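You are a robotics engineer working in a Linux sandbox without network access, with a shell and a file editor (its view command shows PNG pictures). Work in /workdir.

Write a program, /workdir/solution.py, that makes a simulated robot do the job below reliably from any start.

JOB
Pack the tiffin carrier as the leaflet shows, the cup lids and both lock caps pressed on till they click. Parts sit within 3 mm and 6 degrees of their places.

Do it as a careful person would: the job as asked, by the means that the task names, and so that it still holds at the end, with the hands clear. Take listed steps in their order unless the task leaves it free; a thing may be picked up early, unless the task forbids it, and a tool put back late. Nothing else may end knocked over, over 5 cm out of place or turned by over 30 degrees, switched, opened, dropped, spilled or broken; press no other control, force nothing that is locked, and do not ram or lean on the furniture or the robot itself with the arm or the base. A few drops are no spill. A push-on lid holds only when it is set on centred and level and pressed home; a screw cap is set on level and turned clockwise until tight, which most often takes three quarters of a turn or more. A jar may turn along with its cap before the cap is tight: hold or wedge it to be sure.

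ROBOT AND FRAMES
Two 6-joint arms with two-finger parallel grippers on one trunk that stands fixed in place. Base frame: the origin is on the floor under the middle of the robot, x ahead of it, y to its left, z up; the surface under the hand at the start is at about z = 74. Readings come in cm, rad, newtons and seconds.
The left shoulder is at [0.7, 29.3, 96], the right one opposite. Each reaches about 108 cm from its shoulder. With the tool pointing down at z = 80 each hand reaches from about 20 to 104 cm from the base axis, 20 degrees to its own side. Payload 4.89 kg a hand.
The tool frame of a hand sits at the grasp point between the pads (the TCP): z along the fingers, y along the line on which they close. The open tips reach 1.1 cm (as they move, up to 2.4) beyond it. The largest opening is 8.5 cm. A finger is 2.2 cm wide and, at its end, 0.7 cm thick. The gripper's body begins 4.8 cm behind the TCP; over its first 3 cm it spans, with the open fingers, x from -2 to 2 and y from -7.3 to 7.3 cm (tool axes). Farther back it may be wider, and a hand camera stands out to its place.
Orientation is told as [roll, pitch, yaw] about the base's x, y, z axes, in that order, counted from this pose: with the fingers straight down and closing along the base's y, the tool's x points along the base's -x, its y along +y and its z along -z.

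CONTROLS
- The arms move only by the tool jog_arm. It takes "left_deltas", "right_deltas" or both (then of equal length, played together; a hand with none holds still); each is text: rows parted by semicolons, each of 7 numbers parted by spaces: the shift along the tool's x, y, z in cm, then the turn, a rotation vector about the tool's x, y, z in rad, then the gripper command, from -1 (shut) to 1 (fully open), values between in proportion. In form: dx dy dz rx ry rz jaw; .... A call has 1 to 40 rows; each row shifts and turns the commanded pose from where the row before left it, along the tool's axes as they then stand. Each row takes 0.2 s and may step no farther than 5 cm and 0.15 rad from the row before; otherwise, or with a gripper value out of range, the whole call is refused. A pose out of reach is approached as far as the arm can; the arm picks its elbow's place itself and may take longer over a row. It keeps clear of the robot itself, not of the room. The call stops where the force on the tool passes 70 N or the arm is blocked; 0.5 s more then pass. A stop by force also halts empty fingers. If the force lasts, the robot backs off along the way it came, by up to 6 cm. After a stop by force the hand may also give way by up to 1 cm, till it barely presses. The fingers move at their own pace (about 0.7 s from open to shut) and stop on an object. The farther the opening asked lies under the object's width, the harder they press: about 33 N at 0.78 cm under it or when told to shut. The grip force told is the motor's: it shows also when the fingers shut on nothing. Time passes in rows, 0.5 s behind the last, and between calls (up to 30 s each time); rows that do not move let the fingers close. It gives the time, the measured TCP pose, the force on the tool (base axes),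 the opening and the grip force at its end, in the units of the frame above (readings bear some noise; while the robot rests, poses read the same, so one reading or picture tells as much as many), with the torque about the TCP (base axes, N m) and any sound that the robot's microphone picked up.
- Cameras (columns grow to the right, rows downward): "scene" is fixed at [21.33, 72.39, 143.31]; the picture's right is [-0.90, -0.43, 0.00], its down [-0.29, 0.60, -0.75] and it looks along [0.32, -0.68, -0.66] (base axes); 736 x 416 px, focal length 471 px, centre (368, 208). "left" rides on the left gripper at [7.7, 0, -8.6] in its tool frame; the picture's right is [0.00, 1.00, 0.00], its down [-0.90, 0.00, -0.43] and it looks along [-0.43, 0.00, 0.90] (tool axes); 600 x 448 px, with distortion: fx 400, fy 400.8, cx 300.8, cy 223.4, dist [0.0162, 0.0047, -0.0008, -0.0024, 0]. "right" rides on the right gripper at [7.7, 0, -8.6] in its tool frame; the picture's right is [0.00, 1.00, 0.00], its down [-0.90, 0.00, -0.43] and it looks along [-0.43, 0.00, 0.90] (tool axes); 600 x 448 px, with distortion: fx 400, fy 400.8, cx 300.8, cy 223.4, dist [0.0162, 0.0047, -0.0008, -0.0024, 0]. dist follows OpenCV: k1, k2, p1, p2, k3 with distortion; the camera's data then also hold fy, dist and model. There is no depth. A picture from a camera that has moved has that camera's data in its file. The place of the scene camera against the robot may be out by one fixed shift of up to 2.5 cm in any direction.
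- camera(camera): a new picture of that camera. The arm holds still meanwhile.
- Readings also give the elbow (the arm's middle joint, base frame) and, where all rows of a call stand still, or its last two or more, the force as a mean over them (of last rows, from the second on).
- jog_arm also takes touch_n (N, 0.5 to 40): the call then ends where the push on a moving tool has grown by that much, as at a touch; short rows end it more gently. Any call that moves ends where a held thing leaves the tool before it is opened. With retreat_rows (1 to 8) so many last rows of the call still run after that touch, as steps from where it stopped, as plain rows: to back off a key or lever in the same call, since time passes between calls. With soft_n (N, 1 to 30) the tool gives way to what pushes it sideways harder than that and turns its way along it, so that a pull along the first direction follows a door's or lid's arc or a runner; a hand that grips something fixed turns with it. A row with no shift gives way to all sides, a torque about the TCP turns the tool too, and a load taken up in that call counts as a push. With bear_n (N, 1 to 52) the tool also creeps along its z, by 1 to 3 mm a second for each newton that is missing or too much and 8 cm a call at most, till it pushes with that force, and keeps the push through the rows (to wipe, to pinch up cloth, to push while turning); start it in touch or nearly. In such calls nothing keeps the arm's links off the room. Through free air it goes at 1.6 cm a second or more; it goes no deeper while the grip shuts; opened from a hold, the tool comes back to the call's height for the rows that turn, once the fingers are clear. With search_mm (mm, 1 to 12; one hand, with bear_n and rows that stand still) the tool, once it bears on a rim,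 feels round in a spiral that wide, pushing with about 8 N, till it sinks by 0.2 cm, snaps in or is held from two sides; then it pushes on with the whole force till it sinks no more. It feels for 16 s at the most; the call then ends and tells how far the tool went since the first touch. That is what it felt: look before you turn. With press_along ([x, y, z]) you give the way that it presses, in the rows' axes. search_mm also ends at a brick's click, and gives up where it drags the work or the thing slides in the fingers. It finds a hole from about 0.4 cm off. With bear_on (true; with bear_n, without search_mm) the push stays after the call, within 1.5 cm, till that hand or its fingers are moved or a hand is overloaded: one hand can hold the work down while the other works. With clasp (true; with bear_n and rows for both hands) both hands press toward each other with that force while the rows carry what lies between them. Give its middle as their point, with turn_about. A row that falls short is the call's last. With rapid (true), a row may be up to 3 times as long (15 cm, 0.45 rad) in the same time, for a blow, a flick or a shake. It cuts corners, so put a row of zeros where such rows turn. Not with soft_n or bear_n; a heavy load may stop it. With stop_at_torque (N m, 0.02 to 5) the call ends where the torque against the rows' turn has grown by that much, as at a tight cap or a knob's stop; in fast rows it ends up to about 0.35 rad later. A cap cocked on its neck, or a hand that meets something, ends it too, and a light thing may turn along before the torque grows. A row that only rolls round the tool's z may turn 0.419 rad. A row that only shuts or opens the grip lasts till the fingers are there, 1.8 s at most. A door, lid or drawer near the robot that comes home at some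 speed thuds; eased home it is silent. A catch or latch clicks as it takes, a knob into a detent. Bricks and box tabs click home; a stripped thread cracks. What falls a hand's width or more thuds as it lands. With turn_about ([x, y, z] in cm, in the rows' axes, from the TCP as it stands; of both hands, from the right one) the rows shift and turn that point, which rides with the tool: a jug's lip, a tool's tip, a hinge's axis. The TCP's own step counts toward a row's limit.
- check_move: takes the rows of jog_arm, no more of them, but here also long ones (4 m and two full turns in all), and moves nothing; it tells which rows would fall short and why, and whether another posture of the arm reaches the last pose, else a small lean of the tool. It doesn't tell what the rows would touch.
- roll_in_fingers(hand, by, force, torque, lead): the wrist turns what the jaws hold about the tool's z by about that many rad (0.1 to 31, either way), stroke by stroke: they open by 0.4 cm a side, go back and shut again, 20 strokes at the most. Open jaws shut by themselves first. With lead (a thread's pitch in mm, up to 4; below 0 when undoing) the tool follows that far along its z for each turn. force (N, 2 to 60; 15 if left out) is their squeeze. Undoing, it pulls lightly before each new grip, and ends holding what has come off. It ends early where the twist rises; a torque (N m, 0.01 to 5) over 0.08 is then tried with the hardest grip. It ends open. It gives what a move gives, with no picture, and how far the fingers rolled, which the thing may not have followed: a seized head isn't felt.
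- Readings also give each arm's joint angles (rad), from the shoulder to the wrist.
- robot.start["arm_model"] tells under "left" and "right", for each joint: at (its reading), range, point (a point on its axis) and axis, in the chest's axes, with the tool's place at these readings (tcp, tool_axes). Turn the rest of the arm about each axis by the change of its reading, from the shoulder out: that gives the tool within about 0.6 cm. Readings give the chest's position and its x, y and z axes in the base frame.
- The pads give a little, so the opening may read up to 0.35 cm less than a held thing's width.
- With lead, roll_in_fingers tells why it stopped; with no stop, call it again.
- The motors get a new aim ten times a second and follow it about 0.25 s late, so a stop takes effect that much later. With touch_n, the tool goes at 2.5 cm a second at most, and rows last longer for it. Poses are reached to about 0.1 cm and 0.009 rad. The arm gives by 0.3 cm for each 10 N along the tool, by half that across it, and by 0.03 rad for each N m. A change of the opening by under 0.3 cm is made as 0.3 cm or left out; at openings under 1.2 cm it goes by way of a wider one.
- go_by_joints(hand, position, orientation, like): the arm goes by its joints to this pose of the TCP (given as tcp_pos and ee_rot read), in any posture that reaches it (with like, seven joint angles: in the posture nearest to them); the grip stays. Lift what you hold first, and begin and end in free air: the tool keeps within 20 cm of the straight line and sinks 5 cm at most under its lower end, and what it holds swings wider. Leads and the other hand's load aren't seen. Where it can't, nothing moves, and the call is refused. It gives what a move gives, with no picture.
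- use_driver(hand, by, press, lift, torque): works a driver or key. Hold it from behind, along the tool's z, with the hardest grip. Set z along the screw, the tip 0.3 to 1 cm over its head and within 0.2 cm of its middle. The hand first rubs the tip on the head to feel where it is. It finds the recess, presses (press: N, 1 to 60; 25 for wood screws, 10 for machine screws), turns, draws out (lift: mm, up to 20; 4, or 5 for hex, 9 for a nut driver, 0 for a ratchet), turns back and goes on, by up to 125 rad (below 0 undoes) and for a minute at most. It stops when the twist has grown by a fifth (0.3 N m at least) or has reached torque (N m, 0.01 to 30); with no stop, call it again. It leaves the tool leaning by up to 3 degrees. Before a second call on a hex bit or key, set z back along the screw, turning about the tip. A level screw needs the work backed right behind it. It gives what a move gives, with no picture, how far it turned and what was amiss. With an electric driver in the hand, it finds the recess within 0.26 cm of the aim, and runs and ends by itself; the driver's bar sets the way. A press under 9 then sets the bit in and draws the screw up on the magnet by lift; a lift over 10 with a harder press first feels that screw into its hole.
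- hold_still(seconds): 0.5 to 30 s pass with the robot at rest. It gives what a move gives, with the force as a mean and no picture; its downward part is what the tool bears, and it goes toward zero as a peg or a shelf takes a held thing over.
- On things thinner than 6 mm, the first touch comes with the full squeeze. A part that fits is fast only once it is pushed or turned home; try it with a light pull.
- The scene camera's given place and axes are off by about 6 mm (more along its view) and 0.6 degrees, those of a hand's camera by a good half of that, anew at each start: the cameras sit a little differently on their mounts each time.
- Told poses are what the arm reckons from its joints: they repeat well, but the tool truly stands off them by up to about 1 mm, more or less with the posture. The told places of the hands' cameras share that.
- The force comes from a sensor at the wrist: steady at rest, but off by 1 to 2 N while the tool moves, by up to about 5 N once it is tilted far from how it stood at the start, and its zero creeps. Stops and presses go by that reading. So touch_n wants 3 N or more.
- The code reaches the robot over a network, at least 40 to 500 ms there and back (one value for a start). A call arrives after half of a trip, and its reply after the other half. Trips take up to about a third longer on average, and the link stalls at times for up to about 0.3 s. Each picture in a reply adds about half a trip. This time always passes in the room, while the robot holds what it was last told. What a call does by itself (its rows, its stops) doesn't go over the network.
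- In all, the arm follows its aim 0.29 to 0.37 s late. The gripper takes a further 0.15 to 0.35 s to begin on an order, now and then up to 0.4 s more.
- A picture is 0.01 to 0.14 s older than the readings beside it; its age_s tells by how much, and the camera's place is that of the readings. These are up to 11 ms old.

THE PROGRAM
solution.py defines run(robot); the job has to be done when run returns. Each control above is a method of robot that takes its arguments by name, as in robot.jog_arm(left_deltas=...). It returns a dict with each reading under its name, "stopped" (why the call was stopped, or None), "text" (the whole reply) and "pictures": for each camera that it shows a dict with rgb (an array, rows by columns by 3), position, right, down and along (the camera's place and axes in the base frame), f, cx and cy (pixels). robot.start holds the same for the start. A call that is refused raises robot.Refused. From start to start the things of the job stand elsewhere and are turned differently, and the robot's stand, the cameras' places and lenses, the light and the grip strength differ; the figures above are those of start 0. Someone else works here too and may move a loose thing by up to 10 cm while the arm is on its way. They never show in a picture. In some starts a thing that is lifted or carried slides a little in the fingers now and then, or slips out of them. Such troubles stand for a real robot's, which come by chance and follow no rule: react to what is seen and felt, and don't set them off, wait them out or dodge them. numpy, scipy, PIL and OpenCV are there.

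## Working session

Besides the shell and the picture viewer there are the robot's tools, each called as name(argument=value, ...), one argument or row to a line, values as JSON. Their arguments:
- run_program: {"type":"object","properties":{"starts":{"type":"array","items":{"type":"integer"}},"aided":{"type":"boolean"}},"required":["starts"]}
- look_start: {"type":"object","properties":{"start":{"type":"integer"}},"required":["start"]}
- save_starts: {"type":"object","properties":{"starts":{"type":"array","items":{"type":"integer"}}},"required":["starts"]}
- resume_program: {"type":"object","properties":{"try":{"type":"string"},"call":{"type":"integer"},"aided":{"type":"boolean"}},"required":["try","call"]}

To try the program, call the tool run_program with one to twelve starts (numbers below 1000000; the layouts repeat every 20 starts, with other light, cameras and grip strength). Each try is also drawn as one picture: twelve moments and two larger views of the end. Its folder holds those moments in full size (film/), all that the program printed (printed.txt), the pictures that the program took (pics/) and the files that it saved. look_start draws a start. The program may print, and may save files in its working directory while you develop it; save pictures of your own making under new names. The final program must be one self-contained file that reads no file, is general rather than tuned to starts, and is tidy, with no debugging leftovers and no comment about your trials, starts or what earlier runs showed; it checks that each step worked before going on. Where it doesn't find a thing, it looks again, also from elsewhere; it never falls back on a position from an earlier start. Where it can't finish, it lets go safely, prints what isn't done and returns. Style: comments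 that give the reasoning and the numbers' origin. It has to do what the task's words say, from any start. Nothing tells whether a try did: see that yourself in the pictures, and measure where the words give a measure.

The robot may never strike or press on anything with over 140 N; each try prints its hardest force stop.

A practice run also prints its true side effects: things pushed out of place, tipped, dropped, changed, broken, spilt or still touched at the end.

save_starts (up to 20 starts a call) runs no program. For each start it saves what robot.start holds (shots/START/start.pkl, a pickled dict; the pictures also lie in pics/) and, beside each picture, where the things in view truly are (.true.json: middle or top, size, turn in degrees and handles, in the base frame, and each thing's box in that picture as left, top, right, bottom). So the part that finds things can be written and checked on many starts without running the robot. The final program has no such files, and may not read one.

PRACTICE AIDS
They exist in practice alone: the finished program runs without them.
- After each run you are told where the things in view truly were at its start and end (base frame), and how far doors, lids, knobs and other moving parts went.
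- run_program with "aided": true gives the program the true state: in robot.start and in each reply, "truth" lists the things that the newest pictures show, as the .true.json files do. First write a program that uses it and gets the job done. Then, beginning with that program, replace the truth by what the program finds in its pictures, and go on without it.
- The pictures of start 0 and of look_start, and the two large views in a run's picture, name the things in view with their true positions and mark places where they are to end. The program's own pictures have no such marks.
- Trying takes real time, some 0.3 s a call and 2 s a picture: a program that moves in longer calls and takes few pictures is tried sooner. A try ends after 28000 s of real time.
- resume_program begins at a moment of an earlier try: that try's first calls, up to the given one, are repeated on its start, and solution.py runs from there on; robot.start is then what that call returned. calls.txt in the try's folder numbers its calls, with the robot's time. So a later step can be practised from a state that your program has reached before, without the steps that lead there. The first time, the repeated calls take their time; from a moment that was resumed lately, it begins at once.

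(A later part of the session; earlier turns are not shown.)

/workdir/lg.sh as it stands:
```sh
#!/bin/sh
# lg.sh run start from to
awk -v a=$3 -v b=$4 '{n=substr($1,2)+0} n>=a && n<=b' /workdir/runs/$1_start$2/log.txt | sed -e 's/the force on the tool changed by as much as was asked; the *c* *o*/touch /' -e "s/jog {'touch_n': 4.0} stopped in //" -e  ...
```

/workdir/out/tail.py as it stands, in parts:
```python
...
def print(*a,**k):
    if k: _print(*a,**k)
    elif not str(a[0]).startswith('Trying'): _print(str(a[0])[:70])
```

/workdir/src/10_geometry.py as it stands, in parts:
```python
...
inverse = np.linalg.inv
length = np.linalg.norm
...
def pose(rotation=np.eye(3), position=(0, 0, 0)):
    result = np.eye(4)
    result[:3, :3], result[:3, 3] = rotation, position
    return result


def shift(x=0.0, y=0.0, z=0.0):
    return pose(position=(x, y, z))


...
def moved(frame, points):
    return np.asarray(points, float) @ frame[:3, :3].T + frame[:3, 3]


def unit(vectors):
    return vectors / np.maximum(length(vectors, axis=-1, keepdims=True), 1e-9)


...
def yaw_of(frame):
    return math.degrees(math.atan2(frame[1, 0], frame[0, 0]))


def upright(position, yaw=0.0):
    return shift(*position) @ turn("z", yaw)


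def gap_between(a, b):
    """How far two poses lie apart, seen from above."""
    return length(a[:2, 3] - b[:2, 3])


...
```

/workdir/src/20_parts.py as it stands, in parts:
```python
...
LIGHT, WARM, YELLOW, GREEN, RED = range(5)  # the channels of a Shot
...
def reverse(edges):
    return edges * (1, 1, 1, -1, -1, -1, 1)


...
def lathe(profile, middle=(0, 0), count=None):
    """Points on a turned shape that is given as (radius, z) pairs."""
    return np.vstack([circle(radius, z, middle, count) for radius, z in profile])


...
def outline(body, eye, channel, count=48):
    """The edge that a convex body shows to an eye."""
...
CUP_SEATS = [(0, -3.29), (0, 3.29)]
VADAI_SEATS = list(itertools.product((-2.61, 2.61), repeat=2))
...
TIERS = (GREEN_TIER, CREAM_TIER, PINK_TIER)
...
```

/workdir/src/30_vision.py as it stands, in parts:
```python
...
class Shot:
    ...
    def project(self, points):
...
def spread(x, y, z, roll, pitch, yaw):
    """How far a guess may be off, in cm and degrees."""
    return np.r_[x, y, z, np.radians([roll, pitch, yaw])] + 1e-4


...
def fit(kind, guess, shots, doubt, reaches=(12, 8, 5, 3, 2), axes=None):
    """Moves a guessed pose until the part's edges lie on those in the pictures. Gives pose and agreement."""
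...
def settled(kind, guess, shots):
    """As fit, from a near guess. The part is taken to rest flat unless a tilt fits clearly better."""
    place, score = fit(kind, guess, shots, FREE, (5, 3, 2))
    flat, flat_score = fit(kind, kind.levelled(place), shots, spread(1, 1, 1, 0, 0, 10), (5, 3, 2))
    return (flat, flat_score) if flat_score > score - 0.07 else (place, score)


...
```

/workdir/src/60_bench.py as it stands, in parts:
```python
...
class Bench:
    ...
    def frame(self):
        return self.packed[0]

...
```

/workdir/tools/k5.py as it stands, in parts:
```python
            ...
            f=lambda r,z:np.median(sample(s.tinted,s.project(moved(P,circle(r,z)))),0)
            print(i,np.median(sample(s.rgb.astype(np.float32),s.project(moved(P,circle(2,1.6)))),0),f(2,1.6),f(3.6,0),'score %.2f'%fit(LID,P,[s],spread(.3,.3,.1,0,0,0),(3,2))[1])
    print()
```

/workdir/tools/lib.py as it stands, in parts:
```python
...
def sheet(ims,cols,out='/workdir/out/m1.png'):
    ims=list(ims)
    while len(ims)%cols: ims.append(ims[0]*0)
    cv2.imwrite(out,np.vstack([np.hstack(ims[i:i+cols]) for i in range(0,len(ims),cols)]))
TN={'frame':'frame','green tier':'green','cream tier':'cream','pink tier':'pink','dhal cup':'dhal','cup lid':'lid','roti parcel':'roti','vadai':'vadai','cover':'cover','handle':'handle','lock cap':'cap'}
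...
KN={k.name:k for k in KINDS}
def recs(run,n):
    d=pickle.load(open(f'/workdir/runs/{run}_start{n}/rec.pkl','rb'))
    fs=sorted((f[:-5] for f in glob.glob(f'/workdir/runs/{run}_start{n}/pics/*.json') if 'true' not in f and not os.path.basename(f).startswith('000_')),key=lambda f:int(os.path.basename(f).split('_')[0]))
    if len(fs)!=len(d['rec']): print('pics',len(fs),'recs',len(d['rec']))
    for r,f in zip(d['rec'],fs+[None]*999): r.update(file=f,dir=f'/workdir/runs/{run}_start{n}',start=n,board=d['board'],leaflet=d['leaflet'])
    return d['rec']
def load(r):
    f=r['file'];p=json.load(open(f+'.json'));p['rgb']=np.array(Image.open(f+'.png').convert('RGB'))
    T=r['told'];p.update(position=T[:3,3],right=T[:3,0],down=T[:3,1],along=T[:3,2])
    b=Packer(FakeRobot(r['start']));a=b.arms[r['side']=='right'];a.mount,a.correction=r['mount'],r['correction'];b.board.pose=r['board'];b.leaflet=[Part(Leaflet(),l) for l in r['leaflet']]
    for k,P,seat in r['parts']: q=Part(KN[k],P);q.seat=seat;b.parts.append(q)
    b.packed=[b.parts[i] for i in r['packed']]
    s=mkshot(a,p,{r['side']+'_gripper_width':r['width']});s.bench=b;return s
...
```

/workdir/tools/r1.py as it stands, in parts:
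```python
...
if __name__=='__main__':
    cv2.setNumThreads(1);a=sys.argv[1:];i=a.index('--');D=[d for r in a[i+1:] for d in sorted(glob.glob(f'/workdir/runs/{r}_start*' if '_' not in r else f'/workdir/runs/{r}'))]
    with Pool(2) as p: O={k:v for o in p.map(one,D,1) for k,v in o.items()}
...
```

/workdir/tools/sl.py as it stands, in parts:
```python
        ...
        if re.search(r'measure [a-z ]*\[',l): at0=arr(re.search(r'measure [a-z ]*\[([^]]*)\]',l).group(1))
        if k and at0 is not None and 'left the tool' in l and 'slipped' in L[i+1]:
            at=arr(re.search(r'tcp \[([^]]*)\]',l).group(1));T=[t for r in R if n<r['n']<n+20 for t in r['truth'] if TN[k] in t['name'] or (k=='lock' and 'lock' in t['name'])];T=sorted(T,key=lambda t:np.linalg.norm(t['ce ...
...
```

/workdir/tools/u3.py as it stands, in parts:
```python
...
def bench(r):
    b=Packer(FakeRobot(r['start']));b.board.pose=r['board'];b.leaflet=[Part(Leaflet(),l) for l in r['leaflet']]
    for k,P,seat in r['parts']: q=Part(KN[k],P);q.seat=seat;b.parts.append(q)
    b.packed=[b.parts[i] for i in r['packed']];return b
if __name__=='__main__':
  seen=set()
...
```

```bash
cd /workdir; export OMP_NUM_THREADS=1 OPENBLAS_NUM_THREADS=1; sed -i "s/ and 'slipped' in L\[i+1\]:/ and ('!' in L[i+1] or 'measure' in L[i+1]):/" tools/sl.py; python3 tools/sl.py 018 019 020 023 024 030 031 032 033 034; ./lg.sh 034 220 247 256 150
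```

```text
90 runs
green 030/192 d30 h22 t0 | 030/7 d37 h22 t0 | 034/227 d7 h7 t0
cream 
pink 
dhal 019/9 d0 h7 t0 | 020/7 d0 h19 t0 | 024/40 d0 h7 t0 | 030/11 d0 h6 t0 | 030/18 d33 h11 t12 | 032/202 d1 h11 t0 | 033/211 d0 h5 t0 | 034/227 d5 h11 t0
cup 019/11 d9 h24 t180
roti 030/11 d0 h7 t0 | 033/209 d0 h13 t0 | 034/220 d34 h15 t0 | 034/222 d0 h8 t0
vadai 
cover 018/8 d7 h26 t0 | 020/2 d22 h26 t0 | 020/2 d0 h6 t0 | 020/2 d0 h7 t0 | 024/25 d0 h5 t0
handle 034/223 d1 h9 t84
lock 018/13 d1 h7 t87 | 018/13 d1 h23 t0 | 024/11 d13 h8 | 024/11 d1 h5 | 024/11 d0 h14 | 024/14 d0 h22 | 024/40 d1 h7 | 024/40 d0 h19 | 024/7 d1 h29 t0 | 030/11 d1 h27 | 030/18 d2 h28 | 034/225 d56 h11 | 034/229 d1 h7 | 034/229 d0 h6
[248 760s] picked w 3.99 gf 16.0
[249 767s] jog {} stopped in row 26 (left: the held thing left the tool; the commanded pose is now the thud tcp [73.16, 13.39, 90.74] F [0.0, 0.8, -0.
[256 781s] measure roti parcel None
```

```bash
cd /workdir; export OMP_NUM_THREADS=1 OPENBLAS_NUM_THREADS=1; S="200 218 220 221 222 223 224 225 226 227 228 229"; python3 tools/t14.py 034 "roti parcel" $S | cut -c1-110; for k in vadai "dhal cup"; do python3 tools/t14.py 034 "$k" $S | grep -o "|[0-9.]*|" | tr -d '|' | sort -n | tr '\n' ' '; echo; done
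```

```text
200 222 lean -0 final err tool xy +0.10 +0.03 |0.10| moved since hover +0.10 +0.30 outward -0.0 +1.0 tilt 0 0
200 244 lean 0 final err tool xy +0.00 -0.03 |0.03| moved since hover +0.00 +0.00 outward +0.0 -1.0 tilt 0 0
218 226 lean 0 final err tool xy +0.00 +0.03 |0.03| moved since hover +0.10 -0.00 outward +0.0 +1.0 tilt 0 0
218 248 lean 0 final err tool xy +0.10 -0.03 |0.10| moved since hover +0.00 -0.10 outward +0.0 -1.0 tilt 0 0
220 281 lean -0 final err tool xy -0.00 -0.07 |0.07| moved since hover +0.10 -0.00 outward +0.0 +1.0 tilt 0 0
220 303 lean -0 final err tool xy +0.10 -0.13 |0.16| moved since hover +0.10 -0.10 outward -0.0 -1.0 tilt 0 0
221 224 lean 0 final err tool xy +0.10 +0.03 |0.10| moved since hover +0.10 -0.00 outward +0.0 +1.0 tilt 0 0
221 246 lean -0 final err tool xy +0.10 -0.03 |0.10| moved since hover +0.00 +0.00 outward +0.0 -1.0 tilt 0 0
222 238 lean 0 final err tool xy -0.01 -0.05 |0.05| moved since hover -0.09 +0.11 outward +0.0 -1.0 tilt 0 0
222 283 lean -0 final err tool xy -0.00 -0.05 |0.05| moved since hover +0.00 +0.00 outward -0.0 +1.0 tilt 0 0
223 253 lean 0 final err tool xy +0.02 +0.10 |0.10| moved since hover +0.02 +0.10 outward +0.0 +1.0 tilt 1 0
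223 275 lean 0 final err tool xy -0.02 -0.10 |0.10| moved since hover -0.05 -0.19 outward -0.0 -1.0 tilt 1 0
224 242 lean -0 final err tool xy +0.04 +0.06 |0.07| moved since hover +0.00 +0.00 outward +0.0 +1.0 tilt 1 0
224 281 lean 0 final err tool xy +0.16 -0.10 |0.18| moved since hover +0.08 -0.12 outward -0.0 -1.0 tilt 0 0
225 223 lean 0 final err tool xy -0.04 +0.03 |0.05| moved since hover +0.00 +0.00 outward -0.0 +1.0 tilt 0 0
225 245 lean -0 final err tool xy -0.05 -0.13 |0.14| moved since hover +0.00 -0.20 outward +0.0 -1.0 tilt 0 0
226 224 lean -0 final err tool xy -0.00 +0.03 |0.03| moved since hover +0.00 +0.00 outward -0.0 +1.0 tilt 0 0
226 246 lean 0 final err tool xy -0.00 -0.03 |0.03| moved since hover +0.00 +0.10 outward -0.0 -1.0 tilt 0 0
227 290 lean -0 final err tool xy -0.06 +0.07 |0.09| moved since hover +0.00 +0.00 outward +0.0 -1.0 tilt 0 0
227 312 lean -0 final err tool xy -0.05 +0.13 |0.14| moved since hover -0.10 -0.00 outward -0.0 +1.0 tilt 0 0
228 240 lean -0 final err tool xy +0.05 -0.13 |0.14| moved since hover +0.00 -0.10 outward -0.0 -1.0 tilt 0 0
228 262 lean 0 final err tool xy +0.06 +0.03 |0.06| moved since hover -0.00 +0.10 outward -0.0 +1.0 tilt 0 0
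229 227 lean -0 final err tool xy -0.05 -0.13 |0.14| moved since hover -0.00 -0.10 outward +0.0 -1.0 tilt 1 0
229 249 lean -0 final err tool xy -0.05 +0.13 |0.14| moved since hover +0.00 +0.10 outward -0.0 +1.0 tilt 1 0
0.01 0.01 0.01 0.01 0.01 0.01 0.02 0.02 0.04 0.06 0.07 0.09 0.09 0.09 0.09 0.09 0.09 0.09 0.09 0.10 0.10 0.10 0.11 0.11 0.11 0.11 0.11 0.13 0.13 0.13 0.13 0.13 0.14 0.14 0.14 0.15 0.16 0.17 0.18 0.19 0.21 0.21 0.21 0.21 0.21 0.27 0.28 0.30 
0.01 0.01 0.01 0.01 0.01 0.01 0.03 0.04 0.04 0.04 0.04 0.06 0.07 0.09 0.10 0.10 0.10 0.11 0.11 0.11 0.12 0.13 0.14 0.15 
```

```bash
cd /workdir; export OMP_NUM_THREADS=1 OPENBLAS_NUM_THREADS=1; S="200 218 220 221 222 223 224 225 226 227 228 229"; python3 tools/t14.py 034 vadai $S | awk -F'|' '$2>=0.17' | cut -c1-130; grep -h "sits" runs/034_start*/log.txt | wc -l; for s in $S; do awk '/ATTEMPT/{k=$4} /sits True/ && k=="vadai"{print FILENAME,$1,$5,$6,$7,$8,$9}' runs/034_start$s/log.txt; done | sed -e 's/runs.034_start//' -e 's/.log.txt//' | tr -d '[]' | awk '{d=sqrt($3*$3+$4*$4); if(d>0.15) print $0,d}'
```

```text
218 356 lean -12 final err tool xy +0.30 -0.00 |0.30| moved since hover +0.00 +0.00 outward -1.0 +0.0 tilt 14 0
220 484 lean 24 final err tool xy +0.20 +0.07 |0.21| moved since hover +0.28 +0.00 outward +1.0 +0.0 tilt 7 0
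224 431 lean -12 final err tool xy -0.13 -0.11 |0.18| moved since hover -0.02 -0.14 outward -1.0 +0.0 tilt 0 0
225 357 lean 12 final err tool xy +0.27 -0.01 |0.27| moved since hover +0.21 -0.06 outward +1.0 -0.0 tilt 0 0
226 433 lean 12 final err tool xy +0.13 +0.14 |0.19| moved since hover +0.21 +0.07 outward +1.0 -0.0 tilt 2 0
227 416 lean 12 final err tool xy +0.20 +0.07 |0.21| moved since hover +0.15 -0.14 outward +1.0 +0.0 tilt 0 0
227 453 lean -12 final err tool xy -0.05 -0.20 |0.21| moved since hover +0.01 -0.28 outward -1.0 +0.0 tilt 3 0
227 490 lean 12 final err tool xy +0.20 +0.07 |0.21| moved since hover +0.14 +0.01 outward +1.0 +0.0 tilt 0 0
228 424 lean -12 final err tool xy +0.08 +0.15 |0.17| moved since hover +0.07 +0.35 outward -1.0 +0.0 tilt 4 0
228 461 lean 12 final err tool xy +0.27 +0.07 |0.28| moved since hover +0.07 +0.07 outward +1.0 -0.0 tilt 18 0
229 442 lean 12 final err tool xy +0.20 -0.07 |0.21| moved since hover +0.21 -0.07 outward +1.0 -0.0 tilt 1 0
201
218 365  0.2 -0.11 -0.06  0.228254
220 456 -0.15 0.08 0.02   0.17
222 395 -0.13 0.1 -0.15   0.164012
222 480 -0.11 0.14 -0.17   0.178045
223 354  0.06 -0.15 -0.13  0.161555
223 465  0.14 0.07 -0.16  0.156525
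224 355  0.06 -0.16 -0.13  0.17088
224 440  0.08 -0.15 -0.08  0.17
226 363 -0.15 0.06 -0.08   0.161555
227 462 -0.09 -0.15 -0.17   0.174929
228 470  0.19 0.18 -0.07  0.261725
229 452  0.08 0.21 -0.14  0.224722
```

```bash
cd /workdir; ./lg.sh 034 225 335 366 175 | grep -v holds; ./lg.sh 034 228 440 470 175 | grep -v holds; ./lg.sh 034 218 335 366 175 | grep -v holds
```

```text
[355 928s] hold [-0.06 0. 0.2][0. -0. -0.] sc 0.84 was err[-0.12 0.03 0.09] tilt 0/0 now err[-0.1 0.03 -0.12] tilt 0/0
[355 928s] picked w 4.05 gf 0.6
[357 937s] hold [-0.03 -0.01 0.06][0. -0. -0.] sc 0.81 was err[-0.14 0.02 -0.13] tilt 0/0 now err[-0.11 0.03 -0.19] tilt 0/0
[357 937s] carrier sc 0.88 n 49 d [-0.02 -0.06 0.] 0.3 err[-0.1 0.03 0.04] tilt 0/0 dyaw 0.9
[366 959s] measure vadai [67.35 0.79 87.39] sc 0.82 tilt 11 err[-0.05 0.09 0.09] tilt 11/0
[366 959s] carrier sc 0.87 n 131 d [0.03 0.03 0.07] -0.1 err[-0.06 0.06 0.11] tilt 0/0 dyaw 0.8
[366 959s] sits True [-0.07 0.07 0.03]
[366 959s] ATTEMPT vadai [2.61 -2.61 11.2]
[459 1103s] hold [0.09 0.03 0.41][-0. 0. 0.] sc 0.65 was err[0.34 -0.22 0.23] tilt 25/8 now err[0.37 -0.17 -0.19] tilt 25/8
[459 1103s] picked w 4.16 gf 0.2
[461 1111s] hold [-0.06 -0. 0.32][0. 0. -0.] sc 0.51 was err[0.13 -0.19 -0.26] tilt 0/18 now err[0.13 -0.19 -0.59] tilt 0/18
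[461 1111s] carrier sc 0.87 n 49 d [0.02 0.04 0.] 0.3 err[-0.06 -0.11 0.1] tilt 0/0 dyaw -0.0
[470 1130s] measure vadai [76.6 -6.99 87.28] sc 0.81 tilt 0 err[0. -0.19 -0.12] tilt 0/0
[470 1130s] carrier sc 0.76 n 150 d [0. -0.04 0.] 0.0 err[-0.06 -0.15 0.1] tilt 0/0 dyaw -0.0
[470 1130s] sits True [0.19 0.18 -0.07]
[470 1130s] ATTEMPT cover [0. 0. 15.3]
[353 904s] hold [0.2 0.01 0.31][-0. 0. 0.] sc 0.52 was err[0.24 -0.03 0.32] tilt 21/6 now err[0.24 -0.02 -0.05] tilt 21/6
[353 904s] picked w 4.16 gf 0.7
[356 918s] hold [0.03 -0.01 0.17][0. 0. -0.] sc 0.51 was err[-0.12 -0.22 -0.08] tilt 0/14 now err[-0.12 -0.22 -0.25] tilt 0/14
[356 918s] carrier sc 0.81 n 54 d [0.02 -0.03 0.] 0.1 err[0.19 -0.04 0.01] tilt 0/0 dyaw -0.1
[365 937s] measure vadai [72.16 8.04 87.24] sc 0.85 tilt 0 err[-0.04 -0.06 -0.06] tilt 0/0
[365 937s] carrier sc 0.91 n 148 d [-0.03 -0.01 0.04] -0.1 err[0.16 -0.05 0.05] tilt 0/0 dyaw -0.2
[365 937s] sits True [0.2 -0.11 -0.06]
[365 937s] ATTEMPT vadai [2.61 -2.61 11.2]
```

```bash
cd /workdir; export OMP_NUM_THREADS=1 OPENBLAS_NUM_THREADS=1; cat > tools/fe.py <<'E'
# true errors of packed parts against the frame and against their tier, at the last sight of each kind
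import sys,glob,pickle,os,numpy as np,itertools,math
SE={'dhal':([(0,-3.29),(0,3.29)],'green',78.3),'roti':([(0,-2.47),(0,2.47)],'cream',83.1),'vadai':(list(itertools.product((-2.61,2.61),repeat=2)),'pink',87.3),'green':([(0,0)],'frame',78.9),'cream':([(0,0)],'frame',83.6),'pink':([(0,0)],'frame',88.3),'cover':([(0,0)],'frame',92),'handle':([(0,0)],'frame',94.2)}
out={k:[] for k in SE}
for run in sys.argv[1:]:
  for d in sorted(glob.glob(f'/workdir/runs/{run}_start*')):
    R=pickle.load(open(d+'/rec.pkl','rb'))['rec']
    for k,(seats,host,z) in SE.items():
        for r in R[::-1]:
            g=lambda n:[t for t in r['truth'] if n in t['name']]
            F,H=g('frame'),g(host)
            if not(F and H) or r['load']: continue
            P=[t for t in g(k) if abs(t['centre'][2]-z)<.3 and math.dist(t['centre'][:2],F[0]['centre'][:2])<6]
            if len(P)<len(seats): continue
            for t in P:
                e=[]
                for ref in(F[0],H[0]):
                    a=math.radians(ref['yaw']);Rm=np.array([[math.cos(a),-math.sin(a)],[math.sin(a),math.cos(a)]]);l=Rm.T@(np.array(t['centre'][:2])-ref['centre'][:2]);e.append(np.linalg.norm(np.array(seats)-l,axis=1).min())
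                out[k].append((*e,os.path.basename(d).replace('_start','/')))
            break
for k,v in out.items():
    a=np.array([x[:2] for x in v]);print(k,len(v),'frame mean %.2f'%a[:,0].mean(),np.round(np.sort(a[:,0])[-6:],2),'host mean %.2f'%a[:,1].mean(),np.round(np.sort(a[:,1])[-6:],2),[x[2] for x in v if x[0]>.28])
E
python3 tools/fe.py 024 030 034
```

```text
dhal 56 frame mean 0.12 [0.21 0.21 0.23 0.24 0.25 0.25] host mean 0.09 [0.14 0.14 0.15 0.15 0.15 0.15] []
roti 56 frame mean 0.17 [0.28 0.28 0.28 0.28 0.32 0.37] host mean 0.13 [0.24 0.24 0.24 0.25 0.26 0.28] ['030/125', '034/223']
vadai 112 frame mean 0.15 [0.34 0.35 0.37 0.37 0.4  0.41] host mean 0.12 [0.27 0.27 0.28 0.29 0.3  0.3 ] ['024/15', '024/33', '024/40', '024/7', '030/158', '030/158', '030/158', '034/218', '034/222', '034/226', '034/228', '034/229']
green 30 frame mean 0.09 [0.14 0.14 0.14 0.14 0.14 0.14] host mean 0.09 [0.14 0.14 0.14 0.14 0.14 0.14] []
cream 28 frame mean 0.11 [0.14 0.14 0.14 0.14 0.14 0.2 ] host mean 0.11 [0.14 0.14 0.14 0.14 0.14 0.2 ] []
pink 28 frame mean 0.11 [0.14 0.14 0.14 0.14 0.2  0.2 ] host mean 0.11 [0.14 0.14 0.14 0.14 0.2  0.2 ] []
cover 28 frame mean 0.11 [0.14 0.2  0.2  0.2  0.2  0.2 ] host mean 0.11 [0.14 0.2  0.2  0.2  0.2  0.2 ] []
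handle 27 frame mean 0.10 [0.1  0.1  0.14 0.14 0.14 0.14] host mean 0.10 [0.1  0.1  0.14 0.14 0.14 0.14] []
```

```bash
cd /workdir; export OMP_NUM_THREADS=1 OPENBLAS_NUM_THREADS=1; cat > tools/te.py <<'E'
exec(open('/workdir/tools/lib.py').read())
rows=[]
for run in sys.argv[1:]:
  for d in sorted(glob.glob(f'/workdir/runs/{run}_start*')):
    R=pickle.load(open(d+'/rec.pkl','rb'))['rec']
    for i,r in enumerate(R[:-3]):
        if r['load'] and r['load'].split()[-1] in('tier','cover','handle') and 'hover' in r['where'] and not R[i+1]['load']:
            k=KN[r['load']];tool=r['told']@inverse(r['mount']);g=lambda rr,n:[np.array(t['centre']) for t in rr['truth'] if n in t['name']]
            q=R[i+2];a,b,f0,f1=g(r,TN[k.name]),g(q,TN[k.name]),g(r,'frame'),g(q,'frame')
            if not(a and b and f1) or length((b[0]-f1[0])[:2])>.4: continue
            rad=unit((tool[:3,3]-a[0])[:2]) if k in TIERS else unit(tool[:2,1]);tan=unit(tool[:2,0]);e=(b[0]-f1[0])[:2];h=(a[0]-f0[0])[:2] if f0 else e*np.nan
            rows.append((k.name,r['side'],e@rad,e@tan,*e,*h,*((f1[0]-f0[0])[:2] if f0 else e*np.nan)))
for key in sorted({r[:2] for r in rows}):
    a=np.array([r[2:] for r in rows if r[:2]==key]);print(key,len(a),'rad/toolx',a[:,:2].mean(0),a[:,:2].std(0),'xy',a[:,2:4].mean(0),a[:,2:4].std(0),'hover xy',np.nanmean(a[:,4:6],0),np.nanstd(a[:,4:6],0),'frame moved',np.nanmean(a[:,6:8],0),np.nanstd(a[:,6:8],0))
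E
python3 tools/te.py 024 030 033 034 2>/dev/null
```

```text
('cover', 'right') 32 rad/toolx [ 0.   -0.01] [0.1  0.09] xy [0.01 0.01] [0.09 0.09] hover xy [-0.03  0.02] [0.14 0.09] frame moved [0. 0.] [0. 0.]
('cream tier', 'left') 32 rad/toolx [0.03 0.01] [0.08 0.08] xy [0.01 0.02] [0.09 0.08] hover xy [-0.02  0.06] [0.14 0.11] frame moved [0. 0.] [0.   0.02]
('cream tier', 'right') 2 rad/toolx [-0.1   0.01] [0.   0.01] xy [-0.05  0.05] [0.05 0.05] hover xy [0.1 0.2] [0. 0.] frame moved [0. 0.] [0. 0.]
('green tier', 'left') 38 rad/toolx [0.02 0.04] [0.07 0.06] xy [-0.01  0.03] [0.07 0.07] hover xy [-0.06  0.01] [0.13 0.09] frame moved [0.   0.01] [0.02 0.04]
('handle', 'left') 5 rad/toolx [-0.02  0.04] [0.07 0.05] xy [-0.08  0.02] [0.04 0.04] hover xy [-0.02 -0.02] [0.07 0.12] frame moved [0. 0.] [0. 0.]
('handle', 'right') 25 rad/toolx [ 0.02 -0.01] [0.07 0.08] xy [-0.01  0.01] [0.08 0.08] hover xy [0.   0.02] [0.11 0.12] frame moved [0. 0.] [0. 0.]
('pink tier', 'left') 4 rad/toolx [0.02 0.04] [0.08 0.08] xy [0.03 0.07] [0.08 0.04] hover xy [-0.07  0.17] [0.11 0.04] frame moved [0. 0.] [0. 0.]
('pink tier', 'right') 30 rad/toolx [-0.    0.04] [0.09 0.07] xy [-0.01  0.  ] [0.09 0.08] hover xy [-0.02  0.01] [0.15 0.09] frame moved [0. 0.] [0. 0.]
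```

```bash
cd /workdir; export OMP_NUM_THREADS=1 OPENBLAS_NUM_THREADS=1; cat > tools/ve.py <<'E'
exec(open('/workdir/tools/lib.py').read())
name=sys.argv[1];k=KN[name];rows=[]
seats=np.array({'vadai':VADAI_SEATS,'roti parcel':[(0,2.47),(0,-2.47)]}.get(name,CUP_SEATS))
for run in sys.argv[2:]:
  for d in sorted(glob.glob(f'/workdir/runs/{run}_start*')):
    R=pickle.load(open(d+'/rec.pkl','rb'))['rec']
    for i,r in enumerate(R[:-4]):
        if r['load']==name and 'hover' in r['where'] and not R[i+1]['load'] and len(R[i+3]['packed'])>len(r['packed']):
            q=R[i+2];tool=r['told']@inverse(r['mount']);m=moved(tool@r['hold'],k.middle)
            def tr(rr,m=m):
                c=[t for t in rr['truth'] if TN[name] in t['name']];return min(c,key=lambda t:length((m-t['centre'])[:2])) if c else None
            a,b=tr(r),tr(q);top=[p for p in (r['parts'][j] for j in r['packed']) if 'tier' in p[0]][-1]
            T=[t for t in q['truth']+r['truth'] if TN[top[0]] in t['name']]
            if not(a and b and T): continue
            F=r['parts'][r['packed'][0]][1];Ft=upright(T[0]['centre'],yaw_of(F)+((T[0]['yaw']-yaw_of(F)+45)%90-45));l=moved(inverse(Ft),b['centre'])
            s=seats[length(seats-l[:2],axis=1).argmin()];e=Ft[:2,:2]@(l[:2]-s);A=np.array([unit(tool[:2,0]),unit(tool[:2,1])])
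            z=R[i+3];seat=z['parts'][z['packed'][-1]][2];me=F[:2,:2]@(moved(seat,k.middle)[:2]-s)
            last=[x for x in R[:i] if 'pick' in x['where'] and not x['load']][-1];p0=min((p for p in last['parts'] if p[0]==name and p[2] is None),key=lambda p:gap_between(p[1],last['told']@inverse(last['mount'])));t0=tr(last,moved(p0[1],k.middle))
            rows.append((*(A@e),*(A@me),math.degrees(math.asin(tool[2,0])),t0['tilt'] if t0 else 0,a['tilt'],np.sign((A@Ft[:2,:2]@s)[0])))
a=np.array(rows);pickle.dump(a,open('/workdir/out/ve.pkl','wb'))
def st(t,m):
    if m.sum(): print(f'{t:22s} n{m.sum():4d} true',a[m,:2].mean(0),a[m,:2].std(0),'mine',a[m,2:4].mean(0),a[m,2:4].std(0),'diff',(a[m,2:4]-a[m,:2]).mean(0),(a[m,2:4]-a[m,:2]).std(0))
st('all',a[:,0]<9);st('flat pick',a[:,5]<5);st('tilted pick',a[:,5]>=5)
for lo,hi in((-30,-17),(-17,-6),(-6,6),(6,17),(17,30)):
    for o in(-1,1): st(f'flat lean {lo}..{hi} out{o}',(a[:,5]<5)&(a[:,4]>lo)&(a[:,4]<=hi)&(a[:,7]==o))
E
for k in vadai "roti parcel" "dhal cup"; do echo $k; python3 tools/ve.py "$k" 024 030 033 034; done
```

```text
vadai
all                    n 129 true [0.04 0.  ] [0.11 0.08] mine [0.04 0.01] [0.09 0.08] diff [0.   0.01] [0.05 0.06]
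flat pick              n  96 true [ 0.02 -0.  ] [0.09 0.07] mine [0.03 0.01] [0.08 0.08] diff [0.   0.01] [0.05 0.06]
tilted pick            n  33 true [0.08 0.02] [0.14 0.09] mine [0.07 0.  ] [0.12 0.08] diff [-0.01 -0.01] [0.04 0.06]
flat lean -17..-6 out-1 n  54 true [-0.02  0.  ] [0.07 0.07] mine [-0.    0.02] [0.07 0.08] diff [0.02 0.01] [0.05 0.05]
flat lean 6..17 out1   n  42 true [ 0.09 -0.01] [0.07 0.08] mine [0.07 0.  ] [0.06 0.07] diff [-0.02  0.01] [0.05 0.06]
roti parcel
all                    n  67 true [ 0.03 -0.01] [0.06 0.07] mine [0.02 0.01] [0.05 0.05] diff [-0.01  0.02] [0.04 0.06]
flat pick              n  58 true [ 0.04 -0.  ] [0.06 0.07] mine [0.02 0.01] [0.06 0.05] diff [-0.02  0.01] [0.04 0.06]
tilted pick            n   9 true [-0.   -0.05] [0.05 0.06] mine [ 0.02 -0.02] [0.04 0.03] diff [0.02 0.03] [0.04 0.04]
flat lean -17..-6 out-1 n   1 true [-0.1  -0.03] [0. 0.] mine [-0.07  0.04] [0. 0.] diff [0.03 0.07] [0. 0.]
flat lean -17..-6 out1 n   2 true [0.   0.03] [0.1 0. ] mine [-0.01  0.04] [0.1  0.02] diff [-0.01  0.02] [0.   0.02]
flat lean -6..6 out-1  n  34 true [ 0.04 -0.02] [0.05 0.08] mine [0.01 0.  ] [0.04 0.06] diff [-0.03  0.02] [0.04 0.06]
flat lean -6..6 out1   n  21 true [0.05 0.02] [0.06 0.06] mine [0.04 0.02] [0.06 0.04] diff [-0.01  0.  ] [0.04 0.06]
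dhal cup
all                    n  72 true [ 0. -0.] [0.06 0.06] mine [-0.01  0.  ] [0.05 0.03] diff [-0.01  0.  ] [0.04 0.04]
flat pick              n  67 true [-0. -0.] [0.06 0.06] mine [-0.01  0.  ] [0.05 0.03] diff [-0.01  0.  ] [0.04 0.04]
tilted pick            n   5 true [ 0.05 -0.  ] [0.05 0.05] mine [0.01 0.  ] [0.03 0.02] diff [-0.03  0.01] [0.04 0.04]
flat lean -30..-17 out-1 n   3 true [-0.03 -0.02] [0.01 0.06] mine [-0.05 -0.01] [0.05 0.04] diff [-0.02  0.01] [0.06 0.03]
flat lean -17..-6 out-1 n   6 true [ 0.02 -0.03] [0.04 0.06] mine [-0.01  0.  ] [0.04 0.03] diff [-0.02  0.03] [0.02 0.04]
flat lean -6..6 out-1  n  28 true [-0.03  0.01] [0.06 0.06] mine [-0.04  0.  ] [0.04 0.04] diff [-0.01 -0.01] [0.04 0.04]
flat lean -6..6 out1   n  30 true [ 0.02 -0.  ] [0.06 0.05] mine [0.01 0.01] [0.05 0.03] diff [-0.01  0.01] [0.04 0.05]
```

```bash
cd /workdir; export OMP_NUM_THREADS=1 OPENBLAS_NUM_THREADS=1; cat > tools/rod0.py <<'E'
exec(open('/workdir/tools/lib.py').read())
ims=[]
for n,name in((220,'pink tier'),(222,'cream tier'),(225,'pink tier'),(228,'cream tier'),(229,'pink tier')):
    R=recs('034',n);i=[i for i,r in enumerate(R) if r['load']==name][-1]
    for r in R[i+1:i+3]:
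        s=load(r);F=s.bench.frame.pose;z={'pink tier':15.3,'cream tier':10.6}[name]
        for x in(-8,8):
            p=moved(F,[(x,0,z+1)]);c=s.project(p)[0];S=260;h=3*400/length(s.eye-p[0]);k=S/2/h;M=np.array([[k,0,S/2-k*c[0]],[0,k,S/2-k*c[1]]]);ims.append(cv2.warpAffine(s.rgb[:,:,::-1],M,(S,S),flags=cv2.INTER_CUBIC))
sheet(ims,4)
E
python3 tools/rod0.py
```

```text
(no output)
```

View /workdir/out/m1.png

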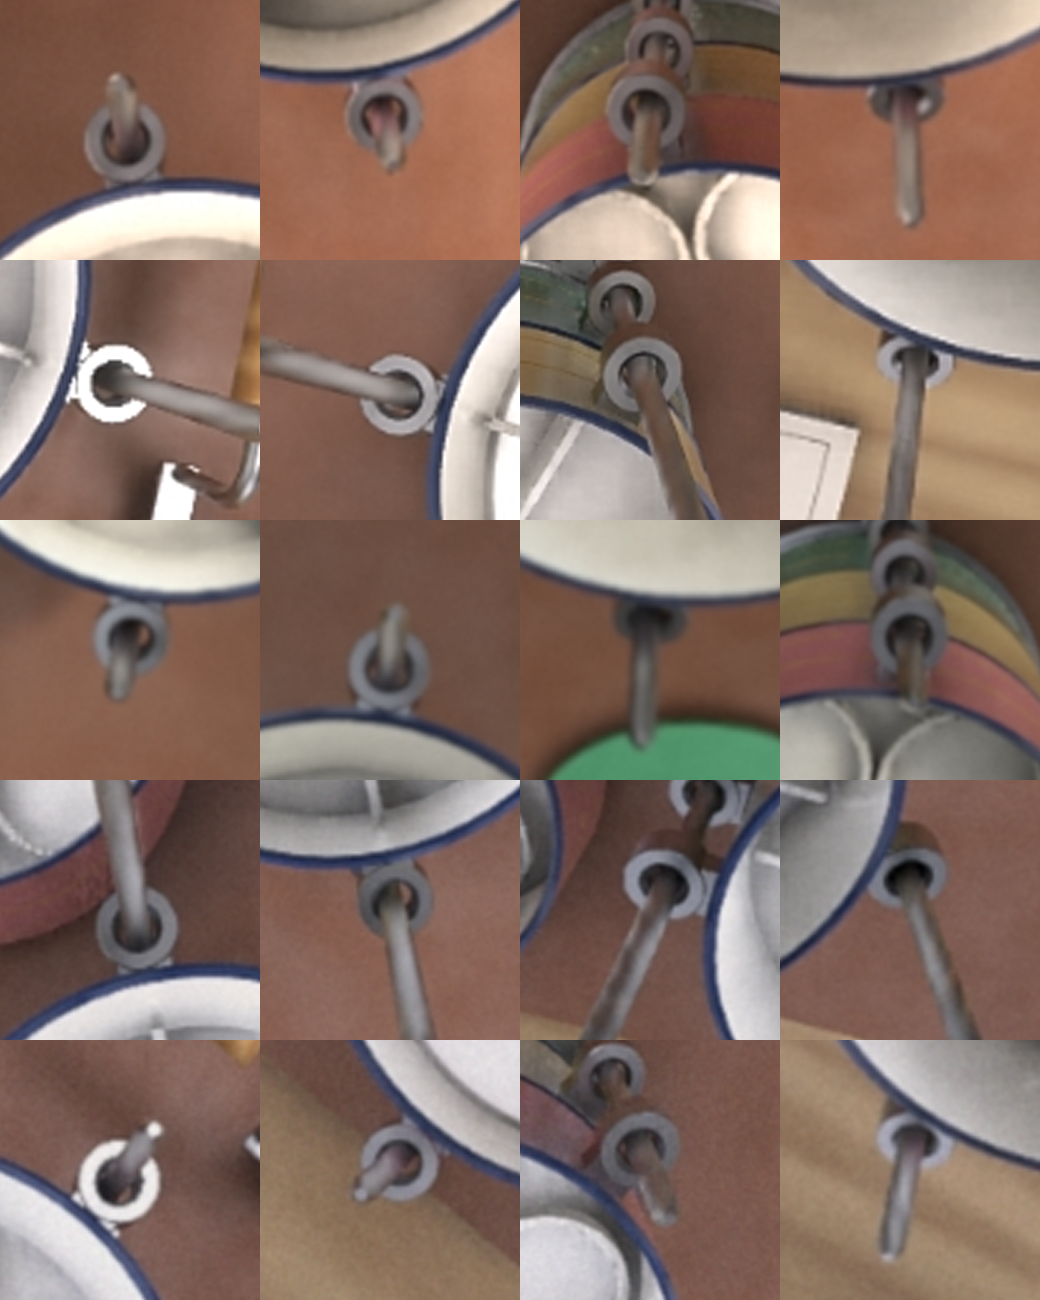

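```bash
cd /workdir; export OMP_NUM_THREADS=1 OPENBLAS_NUM_THREADS=1; cat > tools/rod1.py <<'E'
exec(open('/workdir/tools/lib.py').read())
from multiprocessing import Pool
class Rods(Kind):
    height=0
    def __init__(s,low,ch,sign,r,high=18.0): s.b=[lathe([(r,low),(r,high)],(x,0),16) for x in(-8,8)];s.ch=ch;s.sign=sign
    def edges(s,eye):
        e=np.vstack([outline(b,eye,s.ch,24) for b in s.b]);e=e[abs(e[:,5])>.9];return e if s.sign>0 else reverse(e)
V=[(GREEN,1,.3),(GREEN,1,.26),(WARM,-1,.3),(WARM,-1,.26),(RED,-1,.28),(LIGHT,1,.25)]
def one(d):
    run,n=os.path.basename(d).split('_start');R=recs(run,int(n));o=[]
    for name,z in(('green tier',1.3),('cream tier',6.0),('pink tier',10.7)):
        I=[i for i,r in enumerate(R[:-3]) if r['load']==name]
        if not I or not R[I[-1]+2]['file']: continue
        rs=R[I[-1]+1:I[-1]+3];S=[load(r) for r in rs];b=S[0].bench;k=KN[name]
        g=lambda n:[np.array(t['centre']) for r in rs for t in r['truth'] if n in t['name']]
        if not(g('frame') and g(TN[name])) or length((g('frame')[0]-g(TN[name])[0])[:2])>.4: continue
        P,sc=settled(k,b.frame.pose@shift(z=z),S);F=P@shift(z=-z);true=F[:2,:2].T@(g('frame')[0]-g(TN[name])[0])[:2];v=unit(moved(inverse(F),S[1].eye)[:2])
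        res=[fit(Rods(z+4.62+.9,*x,min(18,z+12)),F,S,spread(.15,.15,0,0,0,1),(5,3,2,2)) for x in V]
        o.append((z,abs(v[1]),*true,*[c for Q,s in res for c in (*(inverse(F)@Q)[:2,3],s)]))
    return o
if __name__=='__main__':
    cv2.setNumThreads(1)
    with Pool(2) as p: a=np.array([x for o in p.map(one,[d for r in sys.argv[1:] for d in sorted(glob.glob(f'/workdir/runs/{r}_start*'))]) for x in o])
    for i,x in enumerate(V):
        e=a[:,4+3*i:6+3*i]-a[:,2:4];m=a[:,1]>.6
        print(x,'score %.2f'%a[:,6+3*i].mean(),'true sd',a[:,2:4].std(0),'err y %.3f'%e[:,1].std(),'err x (side views, n=%d) %.3f'%(m.sum(),e[m,0].std()),'by tier',[ (round(float(e[a[:,0]==z,1].std()),3),round(float(e[m&(a[:,0]==z),0].std()),3)) for z in(1.3,6,10.7)])
E
python3 tools/rod1.py 024 030 033 034
```

```text
(3, 1, 0.3) score 0.49 true sd [0.08 0.08] err y 0.067 err x (side views, n=60) 0.052 by tier [(0.036, 0.051), (0.036, 0.05), (0.105, 0.051)]
(3, 1, 0.26) score 0.50 true sd [0.08 0.08] err y 0.061 err x (side views, n=60) 0.058 by tier [(0.035, 0.058), (0.036, 0.052), (0.095, 0.059)]
(1, -1, 0.3) score 0.51 true sd [0.08 0.08] err y 0.063 err x (side views, n=60) 0.055 by tier [(0.035, 0.053), (0.04, 0.059), (0.097, 0.051)]
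(1, -1, 0.26) score 0.52 true sd [0.08 0.08] err y 0.056 err x (side views, n=60) 0.068 by tier [(0.035, 0.068), (0.037, 0.071), (0.082, 0.065)]
(4, -1, 0.28) score 0.52 true sd [0.08 0.08] err y 0.064 err x (side views, n=60) 0.053 by tier [(0.038, 0.053), (0.037, 0.048), (0.099, 0.056)]
(0, 1, 0.25) score 0.56 true sd [0.08 0.08] err y 0.061 err x (side views, n=60) 0.084 by tier [(0.051, 0.082), (0.049, 0.075), (0.078, 0.086)]
```

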